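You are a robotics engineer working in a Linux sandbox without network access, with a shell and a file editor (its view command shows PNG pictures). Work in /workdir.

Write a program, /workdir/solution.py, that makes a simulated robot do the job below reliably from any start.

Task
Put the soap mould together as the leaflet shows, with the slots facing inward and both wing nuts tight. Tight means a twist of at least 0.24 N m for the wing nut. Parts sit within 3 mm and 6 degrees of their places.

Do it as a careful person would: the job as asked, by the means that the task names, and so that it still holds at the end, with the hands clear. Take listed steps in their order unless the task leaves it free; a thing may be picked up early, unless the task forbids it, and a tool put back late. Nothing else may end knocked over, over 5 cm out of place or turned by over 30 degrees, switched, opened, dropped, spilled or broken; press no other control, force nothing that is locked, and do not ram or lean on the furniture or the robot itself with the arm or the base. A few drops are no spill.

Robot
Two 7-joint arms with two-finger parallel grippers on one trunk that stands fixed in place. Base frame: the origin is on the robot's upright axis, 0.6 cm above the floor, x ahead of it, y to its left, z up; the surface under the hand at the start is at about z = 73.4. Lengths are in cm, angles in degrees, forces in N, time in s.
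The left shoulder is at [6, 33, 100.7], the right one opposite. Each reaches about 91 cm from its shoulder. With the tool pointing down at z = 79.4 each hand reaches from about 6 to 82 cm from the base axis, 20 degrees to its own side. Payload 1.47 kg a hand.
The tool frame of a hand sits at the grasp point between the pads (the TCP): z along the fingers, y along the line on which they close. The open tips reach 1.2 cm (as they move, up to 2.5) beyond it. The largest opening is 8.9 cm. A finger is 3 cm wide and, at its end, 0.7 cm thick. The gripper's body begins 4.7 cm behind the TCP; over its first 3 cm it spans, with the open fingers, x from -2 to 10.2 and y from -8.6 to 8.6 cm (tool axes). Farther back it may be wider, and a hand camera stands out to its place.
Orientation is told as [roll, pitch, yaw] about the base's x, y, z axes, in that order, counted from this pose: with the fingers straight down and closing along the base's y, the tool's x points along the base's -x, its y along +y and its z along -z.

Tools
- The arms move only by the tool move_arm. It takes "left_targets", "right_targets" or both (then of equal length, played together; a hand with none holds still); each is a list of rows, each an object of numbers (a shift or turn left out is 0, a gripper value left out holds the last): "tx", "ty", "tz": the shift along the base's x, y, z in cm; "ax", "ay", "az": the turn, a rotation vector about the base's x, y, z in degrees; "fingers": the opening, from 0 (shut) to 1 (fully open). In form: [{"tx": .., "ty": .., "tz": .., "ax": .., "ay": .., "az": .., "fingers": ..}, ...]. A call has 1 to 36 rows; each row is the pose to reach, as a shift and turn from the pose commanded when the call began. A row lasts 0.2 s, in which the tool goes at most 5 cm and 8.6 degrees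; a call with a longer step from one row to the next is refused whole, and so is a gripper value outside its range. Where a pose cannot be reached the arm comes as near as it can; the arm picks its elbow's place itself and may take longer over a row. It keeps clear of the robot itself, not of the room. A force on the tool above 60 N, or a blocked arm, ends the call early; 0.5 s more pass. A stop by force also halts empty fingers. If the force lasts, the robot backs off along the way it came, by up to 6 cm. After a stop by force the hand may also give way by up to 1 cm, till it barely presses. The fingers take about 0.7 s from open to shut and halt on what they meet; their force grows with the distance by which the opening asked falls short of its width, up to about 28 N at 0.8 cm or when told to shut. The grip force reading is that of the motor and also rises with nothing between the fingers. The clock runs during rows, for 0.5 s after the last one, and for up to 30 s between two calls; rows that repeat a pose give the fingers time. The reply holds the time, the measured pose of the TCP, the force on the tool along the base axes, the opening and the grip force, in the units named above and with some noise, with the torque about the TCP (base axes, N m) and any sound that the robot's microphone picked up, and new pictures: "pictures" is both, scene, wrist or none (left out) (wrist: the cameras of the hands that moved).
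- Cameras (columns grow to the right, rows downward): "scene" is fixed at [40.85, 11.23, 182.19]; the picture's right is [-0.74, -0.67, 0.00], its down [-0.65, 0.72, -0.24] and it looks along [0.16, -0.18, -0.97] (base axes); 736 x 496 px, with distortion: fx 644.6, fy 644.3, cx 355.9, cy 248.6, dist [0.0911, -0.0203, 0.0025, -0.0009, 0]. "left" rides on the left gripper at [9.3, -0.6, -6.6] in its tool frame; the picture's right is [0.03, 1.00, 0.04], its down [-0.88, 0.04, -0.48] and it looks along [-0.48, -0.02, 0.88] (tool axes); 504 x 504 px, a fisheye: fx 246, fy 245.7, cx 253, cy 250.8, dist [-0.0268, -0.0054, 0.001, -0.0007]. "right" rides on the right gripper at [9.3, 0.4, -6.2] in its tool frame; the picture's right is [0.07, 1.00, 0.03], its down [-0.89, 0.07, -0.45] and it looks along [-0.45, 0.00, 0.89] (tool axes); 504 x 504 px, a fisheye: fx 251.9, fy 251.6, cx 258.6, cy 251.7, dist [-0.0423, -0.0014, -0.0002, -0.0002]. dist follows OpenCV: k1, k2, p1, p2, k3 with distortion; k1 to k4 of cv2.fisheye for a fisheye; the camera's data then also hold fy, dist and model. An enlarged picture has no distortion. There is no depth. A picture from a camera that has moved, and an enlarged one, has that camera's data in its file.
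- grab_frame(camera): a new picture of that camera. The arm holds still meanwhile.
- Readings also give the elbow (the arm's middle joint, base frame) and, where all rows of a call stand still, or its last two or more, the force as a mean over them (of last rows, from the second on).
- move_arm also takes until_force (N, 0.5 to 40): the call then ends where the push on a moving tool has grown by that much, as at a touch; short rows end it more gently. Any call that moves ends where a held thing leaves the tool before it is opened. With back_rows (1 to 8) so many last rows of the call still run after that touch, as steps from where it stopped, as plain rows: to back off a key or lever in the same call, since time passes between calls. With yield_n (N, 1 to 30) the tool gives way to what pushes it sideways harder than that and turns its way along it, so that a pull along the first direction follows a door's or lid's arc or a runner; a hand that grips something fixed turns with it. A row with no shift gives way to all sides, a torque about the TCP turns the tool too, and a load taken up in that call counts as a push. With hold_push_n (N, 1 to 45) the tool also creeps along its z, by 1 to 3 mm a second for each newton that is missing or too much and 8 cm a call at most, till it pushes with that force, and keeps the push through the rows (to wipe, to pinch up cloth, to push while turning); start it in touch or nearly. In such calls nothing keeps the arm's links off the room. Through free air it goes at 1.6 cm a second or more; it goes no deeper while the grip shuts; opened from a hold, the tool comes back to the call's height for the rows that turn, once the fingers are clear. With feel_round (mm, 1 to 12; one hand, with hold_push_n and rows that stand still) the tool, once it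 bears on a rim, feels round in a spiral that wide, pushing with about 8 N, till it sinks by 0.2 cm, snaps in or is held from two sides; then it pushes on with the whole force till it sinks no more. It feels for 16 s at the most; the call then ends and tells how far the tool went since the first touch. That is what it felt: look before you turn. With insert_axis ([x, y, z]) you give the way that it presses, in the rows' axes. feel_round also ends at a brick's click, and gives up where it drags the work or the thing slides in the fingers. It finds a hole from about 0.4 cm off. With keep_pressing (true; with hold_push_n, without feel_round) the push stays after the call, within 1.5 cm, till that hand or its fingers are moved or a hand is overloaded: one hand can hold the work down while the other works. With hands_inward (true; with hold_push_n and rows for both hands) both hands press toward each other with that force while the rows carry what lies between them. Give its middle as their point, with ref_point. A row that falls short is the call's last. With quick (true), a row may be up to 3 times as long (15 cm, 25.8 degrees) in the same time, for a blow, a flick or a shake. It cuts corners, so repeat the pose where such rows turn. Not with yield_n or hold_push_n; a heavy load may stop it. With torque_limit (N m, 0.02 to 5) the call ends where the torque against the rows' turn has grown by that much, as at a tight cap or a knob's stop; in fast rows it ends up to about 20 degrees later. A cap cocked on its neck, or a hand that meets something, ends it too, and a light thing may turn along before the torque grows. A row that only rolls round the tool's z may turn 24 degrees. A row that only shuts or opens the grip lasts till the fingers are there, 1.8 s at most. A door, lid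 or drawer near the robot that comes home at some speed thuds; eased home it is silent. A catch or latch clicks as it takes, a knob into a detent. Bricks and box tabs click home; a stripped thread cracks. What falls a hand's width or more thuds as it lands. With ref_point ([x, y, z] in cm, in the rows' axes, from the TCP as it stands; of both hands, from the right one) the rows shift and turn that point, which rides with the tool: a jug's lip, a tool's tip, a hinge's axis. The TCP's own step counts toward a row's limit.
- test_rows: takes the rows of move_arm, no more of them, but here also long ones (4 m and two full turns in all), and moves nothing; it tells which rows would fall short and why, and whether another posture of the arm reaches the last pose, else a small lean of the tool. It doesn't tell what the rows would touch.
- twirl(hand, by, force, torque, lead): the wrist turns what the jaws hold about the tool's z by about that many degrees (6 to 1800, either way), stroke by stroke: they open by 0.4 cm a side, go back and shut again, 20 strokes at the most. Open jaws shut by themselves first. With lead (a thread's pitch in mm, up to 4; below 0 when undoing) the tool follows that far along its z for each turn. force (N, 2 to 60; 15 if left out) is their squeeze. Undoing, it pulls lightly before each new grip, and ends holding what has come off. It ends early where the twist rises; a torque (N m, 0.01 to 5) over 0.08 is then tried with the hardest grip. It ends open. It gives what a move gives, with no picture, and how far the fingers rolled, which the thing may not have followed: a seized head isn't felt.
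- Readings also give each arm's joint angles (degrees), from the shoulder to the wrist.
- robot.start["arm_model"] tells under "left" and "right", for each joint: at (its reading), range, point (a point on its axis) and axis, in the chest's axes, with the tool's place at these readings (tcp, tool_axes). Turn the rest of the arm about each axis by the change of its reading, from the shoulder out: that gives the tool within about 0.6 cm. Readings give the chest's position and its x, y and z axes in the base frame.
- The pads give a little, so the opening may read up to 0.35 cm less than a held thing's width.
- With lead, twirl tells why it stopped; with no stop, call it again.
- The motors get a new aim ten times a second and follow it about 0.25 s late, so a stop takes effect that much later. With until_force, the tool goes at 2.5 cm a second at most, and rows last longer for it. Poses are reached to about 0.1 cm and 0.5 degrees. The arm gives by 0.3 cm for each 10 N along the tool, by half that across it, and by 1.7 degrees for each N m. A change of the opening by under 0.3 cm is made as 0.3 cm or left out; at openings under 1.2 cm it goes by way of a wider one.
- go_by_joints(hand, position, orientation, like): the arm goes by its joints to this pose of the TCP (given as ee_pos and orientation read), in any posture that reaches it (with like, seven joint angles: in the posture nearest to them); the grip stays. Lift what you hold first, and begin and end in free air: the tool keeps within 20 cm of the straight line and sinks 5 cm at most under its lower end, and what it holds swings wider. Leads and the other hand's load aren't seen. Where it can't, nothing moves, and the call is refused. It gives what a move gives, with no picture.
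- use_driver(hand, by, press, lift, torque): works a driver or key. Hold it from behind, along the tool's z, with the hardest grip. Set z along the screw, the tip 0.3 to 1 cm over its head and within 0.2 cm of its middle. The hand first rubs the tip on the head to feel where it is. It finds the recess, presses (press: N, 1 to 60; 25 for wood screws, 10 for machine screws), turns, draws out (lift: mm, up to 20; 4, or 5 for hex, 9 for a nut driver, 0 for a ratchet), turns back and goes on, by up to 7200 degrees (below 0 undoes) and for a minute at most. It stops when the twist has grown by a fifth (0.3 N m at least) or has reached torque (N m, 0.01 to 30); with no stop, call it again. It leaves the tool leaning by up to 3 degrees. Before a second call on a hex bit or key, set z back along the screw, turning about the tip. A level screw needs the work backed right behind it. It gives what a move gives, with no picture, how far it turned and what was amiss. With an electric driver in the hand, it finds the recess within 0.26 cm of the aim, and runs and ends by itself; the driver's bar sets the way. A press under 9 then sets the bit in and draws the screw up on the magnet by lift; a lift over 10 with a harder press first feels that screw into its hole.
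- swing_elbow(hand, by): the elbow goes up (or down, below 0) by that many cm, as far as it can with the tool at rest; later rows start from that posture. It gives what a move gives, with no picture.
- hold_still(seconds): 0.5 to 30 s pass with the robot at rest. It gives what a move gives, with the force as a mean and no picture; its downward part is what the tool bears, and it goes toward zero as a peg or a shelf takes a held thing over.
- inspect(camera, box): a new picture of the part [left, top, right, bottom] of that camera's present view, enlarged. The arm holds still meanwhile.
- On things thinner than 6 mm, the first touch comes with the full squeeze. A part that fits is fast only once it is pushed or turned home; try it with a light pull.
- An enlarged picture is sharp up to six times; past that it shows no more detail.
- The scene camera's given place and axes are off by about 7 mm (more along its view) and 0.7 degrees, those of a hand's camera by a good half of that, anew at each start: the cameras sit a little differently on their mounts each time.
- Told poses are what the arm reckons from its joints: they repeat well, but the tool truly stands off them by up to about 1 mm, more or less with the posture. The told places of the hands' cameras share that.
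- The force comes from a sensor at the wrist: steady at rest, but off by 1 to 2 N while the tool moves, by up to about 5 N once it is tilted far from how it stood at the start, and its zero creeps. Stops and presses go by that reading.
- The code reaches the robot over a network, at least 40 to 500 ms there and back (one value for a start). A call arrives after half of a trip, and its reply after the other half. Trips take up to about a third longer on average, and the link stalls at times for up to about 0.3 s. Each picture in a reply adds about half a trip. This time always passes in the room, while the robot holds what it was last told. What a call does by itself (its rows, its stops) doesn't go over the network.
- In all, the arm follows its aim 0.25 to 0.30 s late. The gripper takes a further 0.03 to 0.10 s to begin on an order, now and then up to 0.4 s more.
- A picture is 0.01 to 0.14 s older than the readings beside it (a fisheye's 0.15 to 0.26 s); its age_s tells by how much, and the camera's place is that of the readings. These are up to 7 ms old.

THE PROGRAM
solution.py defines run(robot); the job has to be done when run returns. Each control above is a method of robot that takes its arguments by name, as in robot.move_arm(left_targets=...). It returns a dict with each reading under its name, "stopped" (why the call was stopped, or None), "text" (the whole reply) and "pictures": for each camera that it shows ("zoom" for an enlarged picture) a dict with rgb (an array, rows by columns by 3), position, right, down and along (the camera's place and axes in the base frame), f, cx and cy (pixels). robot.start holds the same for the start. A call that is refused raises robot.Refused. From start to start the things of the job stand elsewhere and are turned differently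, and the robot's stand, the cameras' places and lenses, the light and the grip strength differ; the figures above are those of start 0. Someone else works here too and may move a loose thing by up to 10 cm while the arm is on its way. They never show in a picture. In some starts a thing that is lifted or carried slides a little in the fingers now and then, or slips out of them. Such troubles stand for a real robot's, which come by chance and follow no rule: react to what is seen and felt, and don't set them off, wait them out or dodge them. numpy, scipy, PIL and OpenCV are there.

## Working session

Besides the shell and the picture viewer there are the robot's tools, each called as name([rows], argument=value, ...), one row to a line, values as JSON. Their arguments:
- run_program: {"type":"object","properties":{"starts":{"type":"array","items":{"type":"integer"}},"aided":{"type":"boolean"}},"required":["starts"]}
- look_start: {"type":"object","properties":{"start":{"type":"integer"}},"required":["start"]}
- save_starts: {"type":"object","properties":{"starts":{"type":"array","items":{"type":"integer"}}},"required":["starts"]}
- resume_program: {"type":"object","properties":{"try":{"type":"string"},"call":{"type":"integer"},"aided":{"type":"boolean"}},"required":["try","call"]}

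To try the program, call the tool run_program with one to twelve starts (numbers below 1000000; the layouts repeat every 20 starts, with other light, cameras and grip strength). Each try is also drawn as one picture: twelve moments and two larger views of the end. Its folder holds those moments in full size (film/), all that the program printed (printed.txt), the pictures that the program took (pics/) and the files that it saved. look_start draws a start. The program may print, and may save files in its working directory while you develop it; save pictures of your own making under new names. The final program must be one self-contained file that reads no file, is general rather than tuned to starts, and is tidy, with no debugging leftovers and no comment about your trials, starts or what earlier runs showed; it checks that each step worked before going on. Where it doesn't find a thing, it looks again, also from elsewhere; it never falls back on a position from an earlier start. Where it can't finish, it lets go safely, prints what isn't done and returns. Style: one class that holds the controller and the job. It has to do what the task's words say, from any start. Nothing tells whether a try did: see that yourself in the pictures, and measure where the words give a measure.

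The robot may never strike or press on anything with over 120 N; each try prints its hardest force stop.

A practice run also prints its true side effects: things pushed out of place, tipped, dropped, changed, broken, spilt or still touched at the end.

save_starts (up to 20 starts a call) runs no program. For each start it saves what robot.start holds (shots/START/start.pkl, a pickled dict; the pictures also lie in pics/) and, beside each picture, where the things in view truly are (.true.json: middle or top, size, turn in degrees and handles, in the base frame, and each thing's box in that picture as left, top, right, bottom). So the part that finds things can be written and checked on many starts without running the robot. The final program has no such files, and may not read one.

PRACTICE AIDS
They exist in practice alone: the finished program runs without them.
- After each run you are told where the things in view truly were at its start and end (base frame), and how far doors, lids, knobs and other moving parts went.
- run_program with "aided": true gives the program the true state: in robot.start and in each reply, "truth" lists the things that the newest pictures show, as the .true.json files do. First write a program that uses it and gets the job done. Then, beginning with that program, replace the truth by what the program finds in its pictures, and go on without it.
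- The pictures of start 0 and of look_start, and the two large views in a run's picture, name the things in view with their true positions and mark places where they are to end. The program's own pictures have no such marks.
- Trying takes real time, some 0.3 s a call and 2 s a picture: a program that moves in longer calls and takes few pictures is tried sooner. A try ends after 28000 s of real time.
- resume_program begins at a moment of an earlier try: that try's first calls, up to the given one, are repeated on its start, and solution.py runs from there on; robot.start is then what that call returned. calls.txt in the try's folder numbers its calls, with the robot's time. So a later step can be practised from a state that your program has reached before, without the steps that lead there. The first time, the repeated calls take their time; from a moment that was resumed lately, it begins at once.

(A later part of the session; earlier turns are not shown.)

```bash
cd /workdir && ls && wc -l src/* && cat build.sh && cat src/g_work.py
```

```text
__pycache__
build.sh
collect.py
dev.py
e1.py
ed.py
lg.sh
lib.py
mk.sh
mock.py
mock2.py
mont.py
mv.py
old
pics
replay.py
rl.sh
runs
shm.py
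shots
sm.py
solution.py
src
start0
sv.py
t1.py
t2.py
t3.py
tr.sh
v
x1.py
x2.py
   102 src/a_geom.py
   219 src/b_shapes.py
   389 src/c_view.py
   219 src/d_arm.py
   288 src/e_motion.py
   286 src/f_find.py
   534 src/g_work.py
     2 src/z_run.py
  2039 total
#!/bin/bash
# build.sh [extra files]: dev build;  build.sh final: the clean program
cd /workdir
if [ "$1" = final ]; then cat src/[a-z]_*.py > solution.py; else cat src/[a-z]_*.py dev.py "$@" > solution.py; fi
python3 -m py_compile solution.py && date
    # ------------------------------------------------------------ planning

    def seat_of(self, kind, seat):
        """Where a seat is now; a plate's or a yoke's seat follows the boards as they stand in their grooves."""
        frame = SEATS[kind][seat].copy()
        frame[:3, 3] *= self.scale
        boards = [thing for thing in self.family(self.base) if thing.kind == "board"]
        if kind in PLATES and len(boards) == 2:
            a, b = (inward(self.base, outward(board, (0, 0, BOARD_HEIGHT))) * self.scale
                    for board in sorted(boards, key=lambda board: board.seat))
            frame = pose(frame[:3, 3] + (a + b) / 2 * [1, 1, 0], turn(Z, heading(b - a) - 90))
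        return self.base.frame @ frame

    def seat_goals(self, kind):
        taken = [thing.seat for thing in self.family(self.base) if thing.kind == kind]
        lean, sweep = (8, 180) if kind == "wing nut" else (50, 0)
        return [Record(frame=self.seat_of(kind, seat) @ pose(rotation=turn(Z, spin)), seat=seat, spin=spin, cost=0,
                       hover=ENTRY[kind] + 1.3, leeway=3.2 if kind in PLATES else 0, lean=lean, sweep=sweep)
                for seat in range(len(SEATS[kind])) if seat not in taken for spin in SPINS[kind]]

    def free_spots(self, part, count):
        """Points of the bare table within easy reach, with room for the part round them."""
        clear, room = self.chart.room[::4, ::4], min(part.shape.radius, 6) + 3
        grid = np.stack(np.meshgrid(self.chart.xs, self.chart.ys, [self.table], indexing="ij"), -1)[::4, ::4, 0]
        spots, clear = grid[clear > room], clear[clear > room]
        for thing in without(self.things, part):
            clear = np.minimum(clear, norm(spots[:, None, :2] - outward(thing, thing.shape.skin[::7])[:, :2]).min(1))
        reach = np.min([np.abs(norm(spots[:, :2] - arm.shoulder[:2]) - 50) / 10
                        + max(0, norm(goal.frame[:2, 3] - arm.shoulder[:2]) - 62) / 2
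                        for arm in self.arms for goal in self.seat_goals(part.kind)], axis=0)
        costs = reach + norm(spots - middle(part)) / 40 - np.minimum(clear, 14) / 4
        chosen = []
        for k in np.argsort(costs):
            if clear[k] > room and len(chosen) < count and all(norm(spots[k] - spot) > 8 for spot in chosen):
                chosen.append(spots[k])
        return chosen

    def table_goals(self, part, tilts):
        """Goals on the bare table, with the part tilted so far from upright; a nut rights itself from a small tilt."""
        return [Record(frame=pose(spot * [1, 1, 0], turn(Z, yaw)) @ self.lying(part.kind, turn(X, tilt)).frame, seat=None,
                       rest=self.lying(part.kind, turn(X, 90 * round(tilt / 90))).frame, hover=HOVER, leeway=0.3,
                       lean=63, sweep=0, cost=(tilt / 14) ** 2 + 0.2 * rank)
                for (rank, spot), tilt, yaw in product(enumerate(self.free_spots(part, 4)), tilts, range(0, 360, 30))]

    def reachable(self, arm, *tools):
        """The strain of these tool poses; it is infinite if one is out of reach."""
        stands = [posture(arm.shoulder, tool) for tool in tools]
        return max(map(strain, stands)) if all(map(in_reach, stands)) else np.inf

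    def shortfall(self, arm, tool, width, goal, obstacles):
        """How far over its goal a part has to be let go for the hand to stay clear; infinite if that is too far."""
        for short in np.arange(0, goal.leeway + 0.1, 0.3):
            if not self.blocked(arm, shifted(tool, short * Z), width + 0.7, obstacles, 0.08):
                return short
        return np.inf

    def takes(self, part, slack=0):
        """The grasps of a part that an arm can reach, cheapest first."""
        takes = [Record(arm=arm, grasp=grasp, free=None, cost=grasp.cost + 0.1 * (arm.side * middle(part)[1] < 0)
                        + self.reachable(arm, grasp.tool, backed(grasp.tool, grasp, HOVER)))
                 for grasp, arm in product(grasps(part, self.table, slack), self.arms)]
        return sorted((take for take in takes if take.cost < np.inf), key=lambda take: take.cost)

    def can_take(self, take, part):
        """Whether the hand has room for a grasp."""
        if take.free is None:
            grasp = take.grasp
            take.free = not (any(self.blocked(take.arm, backed(grasp.tool, grasp, rise), grasp.opening,
                                              self.obstacles(part), margin) for rise, margin in ((0, 0.2), (HOVER, 0.5)))
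                             or any(touches(limb, part, 0.5) for limb in gripper(grasp.tool, grasp.opening)))
        return take.free

    def delivery(self, take, goal, part):
        """The cost of bringing a part to a goal with a grasp; infinite if that can't be done."""
        tool = goal.frame @ inverse(take.grasp.grip)
        rolled = [tool @ pose(rotation=turn(Z, each)) for each in range(0, goal.sweep + 1, 20)]
        cost = self.reachable(take.arm, shifted(tool, goal.hover * Z), *rolled)
        if cost < np.inf:
            cost += 0.4 * self.shortfall(take.arm, tool, take.grasp.width, goal, self.obstacles(part))
        return cost

    def can_carry(self, take, part, frame):
        """Whether there is a way for the part from where it is taken to a pose."""
        grasp = take.grasp
        return self.route(take.arm, backed(grasp.tool, grasp, HOVER), frame @ inverse(grasp.grip), grasp.width,
                          self.obstacles(part), moved(part, grasp.grip)) is not None

    def plan(self, part, goals):
        """The cheapest way for one hand to take the part and put it on one of the goals, or None."""
        options, frames = [], np.reshape([goal.frame for goal in goals], (-1, 4, 4))
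        for take in self.takes(part) if goals else []:
            tools = frames @ inverse(take.grasp.grip)
            leans = np.degrees(np.arccos(np.clip(-tools[:, 2, 2], -1, 1)))
            turned = np.abs(wrapped(heading(tools[:, :3, 1]) - heading(take.grasp.tool[:3, 1])))
            costs = take.cost + (leans / 35) ** 2 + turned / 500
            options += [(costs[k] + goal.cost, take, goal) for k, goal in enumerate(goals) if leans[k] < goal.lean]
        plans = []
        for cost, take, goal in sorted(options, key=lambda option: option[0]):
            if len(plans) > 5 or any(plan.cost < cost - 0.3 for plan in plans):
                break
            cost += self.delivery(take, goal, part) if self.can_take(take, part) else np.inf
            if cost < np.inf:
                plans.append(Record(takes=[take], goal=goal, cost=cost))
        return next((plan for plan in sorted(plans, key=lambda plan: plan.cost)
                     if self.can_carry(plan.takes[0], part, shifted(plan.goal.frame, plan.goal.hover * Z))), None)

    def meeting(self, first, second, part):
        """A pose of the part at which it can pass from the first hand's grasp to the second's, or None."""
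        def stations(frame):
            tools = [frame @ inverse(take.grasp.grip) for take in (first, second)]
            return [(take, tool, backed(tool, take.grasp, distance))
                    for take, tool, distance in zip((first, second), tools, (RETREAT, HOVER))]

        options = [(sum(self.reachable(take.arm, tool, back) + (angle(tool[:3, 2], -Z) / 50) ** 2
                        for take, tool, back in stations(frame)), frame)
                   for frame in meetings(first.grasp.grip, second.grasp.grip, first.arm.side, self.table)]
        for cost, frame in sorted(options, key=lambda option: option[0])[:4]:
            others = [limbs(take.arm.shoulder, tool, take.grasp.opening) for take, tool, _ in stations(frame)[::-1]]
            obstacles = self.obstacles(part) + [moved(part, frame)]
            if cost < np.inf and self.can_carry(first, part, frame) and all(
                    self.route(take.arm, self.parking(take.arm), back, FULL_OPENING, obstacles + other)
                    for (take, _, back), other in zip(stations(frame), others)):
                return frame
        return None

    def plan_handover(self, part):
        """The cheapest way to a seat on which one hand takes the part and passes it to the other, or None."""
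        firsts = list(islice((take for take in self.takes(part) if self.can_take(take, part)), 30))
        if not firsts or part.kind == "wing nut":
            return None
        seconds = [(take.cost + self.delivery(take, goal, part), take, goal) for goal in self.seat_goals(part.kind)
                   for arm in self.arms for take in islice((take for take in self.takes(moved(part, goal.frame))
                                                            if take.arm is arm and take.grasp.way == 0), 30)]
        pairs = sorted(((first.cost + cost, first, second, goal) for first, (cost, second, goal) in product(firsts, seconds)
                        if cost < np.inf and first.arm is not second.arm), key=lambda pair: pair[0])
        for cost, first, second, goal in islice((pair for pair in pairs if go_together(pair[1].grasp, pair[2].grasp)), 40):
            frame = self.meeting(first, second, part)
            if frame is not None:
                return Record(takes=[first, second], meeting=frame, goal=goal, cost=cost)
        return None

    def plan_relaying(self, part):
        """A way to lay a nut down where, and turned so that, it can be stood up; or None."""
        def handy(nut):
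            return any(take.cost < 2 and angle(take.grasp.grip[:3, 2], -Z) < 55 and self.can_take(take, nut)
                       for take in self.takes(nut))

        with self.missing([part]):
            goals = self.table_goals(part, both(90) if part.kind == "wing nut" else ())
            return self.plan(part, [goal for goal in goals if handy(moved(part, goal.frame))])

    def plan_fetching(self, part):
        """A rough grasp by which a part can at least be brought to a handier place, or None."""
        return next((Record(takes=[take], goal=None) for slack in (2, 6) for take in self.takes(part, slack)
                     if self.can_take(take, part) and self.can_carry(take, part, self.parking(take.arm) @ take.grasp.grip)),
                    None)

    def choose(self, kind):
        """A loose part and the most direct plan for it; one that has strayed from its rack comes first."""
        loose = sorted((part for part in self.parts(kind) if part.seat is None), key=lambda part: middle(part)[0])
        planners = [lambda part: self.plan(part, self.seat_goals(kind)),
                    lambda part: self.plan(part, self.table_goals(part, STANDING_TILTS.get(kind, (0,)))),
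                    self.plan_handover, self.plan_relaying, self.plan_fetching]
        for racked, planner, part in product((False, True), planners, loose):
            plan = racked == bool(part.carrier) and planner(part)
            if plan:
                return part, plan
        raise RuntimeError(f"no {kind} can be taken")

    # ------------------------------------------------------------ taking and putting down

    def grasp(self, arm, part, grasp, tool):
        """Closes the fingers on a part, coming from a little way back."""
        self.slide(arm, backed(tool, grasp, HOVER - 1))
        width = self.set_fingers(arm, 0) if self.slide(arm, tool, 0.4, until_force=6) else 0
        if not max(0.15, grasp.width - 0.45 - grasp.slack) < width < grasp.width + 0.25 + grasp.slack:
            self.set_fingers(arm, grasp.opening)
            self.slide(arm, backed(tool, grasp, HOVER), 0.5)
            raise Mishap("the fingers missed it")
        arm.load, arm.grip, arm.width = part, pinched(part, grasp, self.tool(arm)), width
        part.carrier = part.seat = None

    def pick(self, part, take):
        """Takes the part and lifts it, unless a close look finds it somewhere else."""
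        arm, grasp, planned = take.arm, take.grasp, part.frame
        expect(self.go(arm, backed(grasp.tool, grasp, HOVER), grasp.opening), "the hand did not get to it")
        expect(self.confirm(arm, part, outward(part, grasp.point)), "it is not where it was")
        tool = part.frame @ inverse(planned) @ grasp.tool
        distance, degrees = gap(tool, grasp.tool)
        if distance > 1 or degrees > 10:
            return False
        self.grasp(arm, part, grasp, tool)
        self.slide(arm, backed(tool, grasp, HOVER), 0.5)
        return True

    def let_go(self, arm, play, away):
        arm.load = None
        self.set_fingers(arm, arm.width + play)
        self.slide(arm, shifted(arm.aim, away), 1.0)

    def see_load(self, arm, views):
        """Corrects the pose of the part in the hand, which may have slid and turned between the pads."""
        part, pads = arm.load, self.tool(arm) @ pose(1.5 * Z)
        frames = [part.frame] + [part.frame @ pose(rotation=turn(Z, 180))] * (part.kind == "board")
        slid = [pads @ pose((x, 0, z), turn(Y, tilt)) @ inverse(pads) @ part.frame
                for (x, z), tilt in product(((0, 0), (0, 1), (-1, 0.5), (1, 0.5)), (0, -8, 8, -22, 22))]
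        with self.missing([part]):
            found = [self.sighting(views, [moved(part, frame)], GRIPPED, doubt, pads)
                     for frame, doubt in product(frames, (0.15, 0.5))]
            if not any(each.score > CERTAIN for each in found):
                found += [self.sighting(views, [moved(part, frame)], GRIPPED, 0.4, pads) for frame in slid]
        expect(self.adopt([part], found, SURE - 0.05), "it sits badly in the fingers")
        arm.grip = inverse(self.tool(arm)) @ part.frame

    def look_at_load(self, arm, part):
        return self.look(arm, None, self.near(part, carry(self.tool(arm), 3 * Z), 9))

    def hand_over(self, part, plan):
        """Passes the part from the first hand of the plan to the second."""
        (giver, giving), (taker, taking) = ((take.arm, take.grasp) for take in plan.takes)
        expect(self.go(giver, plan.meeting @ inverse(giver.grip)), "there is no way to the other hand")
        self.see_load(giver, self.look_at_load(giver, part))
        ready = backed(part.frame @ inverse(taking.grip), taking, HOVER)
        expect(self.travel(taker, ready, taking.opening), "the other hand did not get to it")
        self.see_load(giver, self.look_at_load(giver, part) + self.look_at_load(taker, part))
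        self.grasp(taker, part, taking, part.frame @ inverse(taking.grip))
        self.let_go(giver, 1.6, RETREAT * giver.aim[:3, :3] @ giving.back)

    def put_down(self, arm, goal):
        """Stands the part in the hand on the table."""
        part, tool = arm.load, goal.frame @ inverse(arm.grip)
        expect(self.go(arm, shifted(tool, HOVER * Z)), "there is no way to put it down")
        self.lower(arm, tool, 0, -0.2)
        self.let_go(arm, 1.7, HOVER * Z)
        part.rest = goal.rest
        self.level([part])

    def set_aside(self, arm):
        """Lowers what the hand holds, however it sits there, onto the bare table and lets go of it."""
        while arm.load:
            with suppress(Mishap):
                height = arm.aim[2, 3] - corners([arm.load] + self.body(arm))[:, 2].min()
                for spot, spin in product(self.free_spots(arm.load, 12), (0, 60, -60, 120, -120, 180)):
                    tool = pose(spot + (height + 6) * Z, turn(Z, spin) @ arm.aim[:3, :3])
                    if self.reachable(arm, tool) < 1 and self.go(arm, tool):
                        break
                self.slide(arm, shifted(arm.aim, (self.table + height - 1 - arm.aim[2, 3]) * Z), 0.25, until_force=4)
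                self.let_go(arm, 2.5, 8 * Z)

    # ------------------------------------------------------------ fitting parts

    def see_mould(self, arm, part, *patches):
        """Corrects the mould's pose and returns views of a part over it, by this hand and by the idle one."""
        views, family = self.look(arm, None, *patches), self.family(self.base)
        if not self.recognise(views, family, 11):
            return None
        if part.kind in PLATES:
            fit(views, [group([thing], SLOTTED, thing.frame) for thing in family if thing.kind == "board"],
                self.obstacles(), 0.08)
        if self.other(arm).parked:
            around = np.vstack([patches[0] + offset for offset in product(both(2), both(2), (0, -5))])
            aside = self.look(self.other(arm), around)
            slack = [(aside[0].stance.slack, 3 * STANCE_SPREAD)]
            if fit(aside, [group(family, FIXED)], self.obstacles(), 0.3, slack) > SURE - 0.1:
                views += aside
        return views

    def seated_tool(self, arm, goal):
        """The tool's pose when the part in the hand is on its seat."""
        return self.seat_of(arm.load.kind, goal.seat) @ pose(rotation=turn(Z, goal.spin)) @ inverse(arm.grip)

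    def line_up(self, arm, goal):
        """Brings the part in the hand right over its seat, by sight."""
        part = arm.load
        for _ in range(6):
            hover = shifted(self.seated_tool(arm, goal), goal.hover * self.base.frame[:3, 2])
            distance, degrees = gap(hover, self.tool(arm))
            (self.slide if distance < 1.5 and degrees < 8 else self.go)(arm, hover)
            points = self.near(part, carry(self.tool(arm), 2 * Z), 9)
            foot = points[points[:, 2] < points[:, 2].min() + 0.5]
            under = np.vstack([foot + offset for offset in product(both(1), both(1), (0, -2))])
            views = self.see_mould(arm, part, points, under)
            if not views:
                self.find_again(self.base)
                continue
            self.see_load(arm, views)
            foot = part.shape.box[::2]
            off = inward(moved(part, self.seated_tool(arm, goal) @ arm.grip), outward(part, foot)) - foot
            if np.abs(off[:, :2]).max() < 0.3:
                return
        raise Mishap("it does not line up with its seat")

    def height_over(self, arm, tool):
        return (self.tool(arm)[:3, 3] - tool[:3, 3]) @ self.base.frame[:3, 2]

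    def lower(self, arm, tool, entry, short, force=5):
        """Lowers the hand to so far short of a pose, or till something bears it; slowly at the entry and the end."""
        heights = [self.height_over(arm, tool)]
        while heights[-1] > short:
            gently = abs(heights[-1] - entry - 0.1) < 0.55 or heights[-1] < short + 0.7
            heights.append(max(short, heights[-1] - (0.1 if gently else 0.35)))
        tools = [shifted(tool, height * self.base.frame[:3, 2]) for height in heights + [short]]
        self.play(arm, line(arm.aim, tools[0]) + tools[1:], until_force=force)
        return self.height_over(arm, tool)

    def insert(self, arm, goal):
        """Carries the part in the hand to its seat and lowers it in."""
        part = arm.load
        entry = ENTRY[part.kind] * self.scale
        for attempt in range(4):
            self.line_up(arm, goal)
            tool = self.seated_tool(arm, goal)
            short = min(self.shortfall(arm, tool, arm.width, goal, self.obstacles(part)), goal.leeway) or -0.2
            enough = max(short, 0) + DEEP_ENOUGH[part.kind]
            height = self.lower(arm, tool, entry, short)
            if abs(height - entry) < 0.3 and attempt:
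                self.play(arm, [arm.aim] * 3, hold_push_n=5, feel_round=4)
                arm.aim, height = self.tool(arm), self.height_over(arm, tool)
                tool = shifted(arm.aim, -height * Z)
            if enough < height < entry - 0.25:
                height = self.lower(arm, tool, entry, short, 10)
            if height < enough:
                return
            self.slide(arm, shifted(tool, goal.hover * Z), 1.0)
        raise Mishap("it does not go into its seat")

    def note_seated(self, part, goal):
        """Counts a part as fitted; a nut stays as high and as turned as it is, till it is run down."""
        frame = self.seat_of(part.kind, goal.seat) @ pose(rotation=turn(Z, goal.spin))
        if part.kind == "wing nut":
            offset = inverse(frame) @ part.frame
            frame = frame @ pose(offset[2, 3] * Z, footprint(offset)[:3, :3])
        part.carrier, part.seat, part.home = self.base, goal.seat, inverse(self.base.frame) @ frame
        self.level(self.family(self.base))

    def sits_right(self, arm, part):
        """Looks whether a part that was let go is where it belongs."""
        views = self.see_mould(arm, part, self.near(part, carry(self.tool(arm), 6 * Z), 9))
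        if not views:
            return False
        with self.missing([part]):
            seen = self.sighting(views, [part], SEATED, 0.2)
        return seen.score > SURE and norm(middle(seen.things[0]) - middle(part)) < 0.3

    def fit_part(self, arm, goal):
        """Puts the part in the hand on a seat, and presses it home if it sticks on the way."""
        part = arm.load
        self.insert(arm, goal)
        tool = self.seated_tool(arm, goal)
        if part.kind == "wing nut":
            self.roll(arm, min(179, 150 - self.wrist(arm)), hold_push_n=3, torque_limit=0.15)
            arm.aim, arm.trust = self.tool(arm), 1
        self.let_go(arm, 0.8, HOVER * Z)
        self.note_seated(part, goal)
        if self.sits_right(arm, part):
            return
        if part.kind in PLATES:
            above = arm.aim
            self.set_fingers(arm, 0)
            self.slide(arm, tool, 0.2, until_force=8)
            self.slide(arm, above)
        if not self.sits_right(arm, part):
            part.carrier = part.seat = None
            raise Mishap("it does not sit right")

    def note_if_seated(self, part):
        """Counts a part as fitted if it has been found on a free seat."""
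        nearest, straightest = (0.9, 16) if part.kind == "wing nut" else (0.35, 5)
        for goal in self.seat_goals(part.kind):
            distance, degrees = gap(goal.frame, part.frame)
            if distance < nearest and degrees < straightest:
                self.note_seated(part, goal)

    def carry_out(self, part, plan):
        if not self.pick(part, plan.takes[0]):
            return
        if len(plan.takes) > 1:
            self.hand_over(part, plan)
        if plan.goal is None:
            self.recover(part)
        else:
            (self.put_down if plan.goal.seat is None else self.fit_part)(plan.takes[-1].arm, plan.goal)

    def recover(self, part):
        """Empties the hands and finds out where the part has come to rest."""
        for arm in self.arms:
            self.set_aside(arm)
        self.find_again(part)
        self.note_if_seated(part)

    def place(self, kind):
        """Gets one more part of this kind onto a seat."""
        for _ in range(14):
            part, plan = self.choose(kind)
            try:
                self.carry_out(part, plan)
            except Mishap as mishap:
                print(f"{kind}: {mishap}")
                self.recover(part)
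            if part.seat is not None:
                return
        raise RuntimeError(f"a {kind} could not be fitted")

    # ------------------------------------------------------------ the nuts

    def wrist(self, arm):
        """The last joint's angle, counted clockwise."""
        return -arm.side * self.read(arm, "joint angles")[6]

    def twist(self, arm):
        """The torque with which the work resists a clockwise roll."""
        return -self.read(arm, "torque") @ self.tool(arm)[:3, 2]

    def fork_point(self, nut):
        return carry(nut.frame, (FORK_HEIGHT * self.scale + tip_of(FORK_OPENING)) * Z)

    def reach_wings(self, arm, nut):
        """Comes down on a nut, by sight, with the fingers either side of its wings."""
        def astride():
            tools = [pointing(self.fork_point(nut), heading(nut.frame[:3, 0]) + half) for half in (0, 180)]
            return min(tools, key=lambda tool: abs(posture(arm.shoulder, tool).roll) + gap(tool, arm.aim)[1] / 4)

        for _ in range(3):
            if self.travel(arm, shifted(astride(), HOVER * Z), CLEAR_OF_WINGS):
                views = self.look(arm, None, self.square(middle(nut), 4) + (nut.frame[2, 3] - self.table) * Z)
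                if not self.recognise(views, self.family(self.base), 11):
                    self.find_again(self.base)
                    continue
                self.score(views, [nut], SPINNING, 0.3)
                nut.frame[2, 3] = self.table + nut.home[2, 3]
                tool = astride()
                if gap(shifted(tool, HOVER * Z), arm.aim)[0] < 1.5:
                    self.slide(arm, shifted(tool, 1.5 * Z), opening=2.4)
                    if self.slide(arm, tool, 0.2, until_force=5):
                        return
        raise RuntimeError("a hand cannot get at a nut's wings")

    def fork(self, arm, nut, back):
        """Opens the fingers, rolls back and sets them loosely either side of the nut's wings."""
        self.set_fingers(arm, CLEAR_OF_WINGS)
        self.roll(arm, -back)
        tool = pose(self.fork_point(nut), arm.aim[:3, :3])
        if gap(tool, arm.aim)[0] > 0.12:
            self.slide(arm, tool)
        if self.set_fingers(arm, FORK_OPENING) > FORK_OPENING + 0.6:
            raise RuntimeError("the fingers missed a nut's wings")

    def grip_wings(self, arm):
        """Shuts the fingers from the fork by steps, so as not to jolt the mould."""
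        for share in (2 / 3, 1 / 3, 0):
            self.set_fingers(arm, share * FORK_OPENING)

    def hold_mould(self, arm, nut):
        """Keeps the mould from turning by gripping a nut's wings, with the camera away from the other hand."""
        if angle(arm.aim[:3, 0], (middle(self.base) - middle(nut)) * [1, 1, 0]) < 45 and abs(self.wrist(arm)) > 15:
            self.fork(arm, nut, HALF_TURN * np.sign(self.wrist(arm)))
        self.grip_wings(arm)

    def run_down(self, arm, nut):
        """Spins a nut, half a turn at a time, till it bears on the yoke."""
        lowest = self.table + SEATS["wing nut"][nut.seat][2, 3] * self.scale
        self.set_fingers(arm, FORK_OPENING)
        for _ in range(26):
            if self.wrist(arm) > 60:
                self.fork(arm, nut, HALF_TURN)
            start = self.wrist(arm)
            self.roll(arm, min(HALF_TURN, 100 - start), torque_limit=SEATED_TWIST)
            nut.frame[2, 3] = max(lowest, nut.frame[2, 3] - PITCH * (self.wrist(arm) - start) / 360)
            if "torque" in (self.reading["stopped"] or ""):
                return
        raise RuntimeError("a nut does not run down its thread")

    def nudge(self, arm, degrees):
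        """Rolls the tool slowly and rests, so that the twist can be read."""
        step = pose(rotation=turn(Z, degrees / 2))
        self.play(arm, [arm.aim @ step] + [arm.aim @ step @ step] * 4)

    def tighten(self, arm, nut):
        """Grips the wings and turns in small steps; tells whether the full twist was reached."""
        self.fork(arm, nut, HALF_TURN if self.wrist(arm) > 40 else 10)
        self.settle(arm)
        zero, twist, start = self.twist(arm), 0, self.wrist(arm)
        self.grip_wings(arm)
        while twist < FINAL_TWIST and self.wrist(arm) < start + 110:
            self.nudge(arm, np.clip((FINAL_TWIST - twist) / 0.01, 3, 12))
            twist = self.twist(arm) - zero
        for _ in range(8):
            if self.twist(arm) - zero > 0.08:
                self.nudge(arm, -1.5)
        return twist >= FINAL_TWIST

    def fasten(self):
        """Tightens each nut with the hand on its side, while the other hand holds the mould."""
        pairs = list(zip(self.arms, sorted(self.parts("wing nut"), key=lambda nut: -middle(nut)[1])))
        for arm in self.arms:
            self.park(arm)
        for arm, nut in pairs:
            self.reach_wings(arm, nut)
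        for working, holding in (pairs, pairs[::-1]):
            self.hold_mould(*holding)
            for _ in range(6):
                self.run_down(*working)
                if self.tighten(*working):
                    self.tight += 1
                    break

    # ------------------------------------------------------------ the whole job

    def stand_down(self):
        """Puts down what the hands hold and takes them away from the work."""
        for arm in self.arms:
            if not arm.load and not arm.parked:
                self.set_fingers(arm, max(2, self.opening(arm)))
                self.slide(arm, drawn_in(arm.shoulder, shifted(arm.aim, HOVER * Z)), 1.0)
        for arm in self.arms:
            self.set_aside(arm)
            self.park(arm)

    def run(self):
        try:
            self.take_stock()
            for kind in SEATS:
                while self.seat_goals(kind):
                    self.place(kind)
            self.fasten()
        except (RuntimeError, self.robot.Refused) as trouble:
            print(f"Stopped: {trouble}")
        with suppress(RuntimeError, self.robot.Refused):
            self.stand_down()
        left = {f"{kind} to fit": len(SEATS[kind]) - sum(part.seat is not None for part in self.parts(kind)) for kind in SEATS}
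        left = [f"{count} x {what}" for what, count in {**left, "wing nut to tighten": 2 - self.tight}.items() if count]
        print("Not done: " + ", ".join(left) if left else "The mould is put together and both wing nuts are tight.")
```

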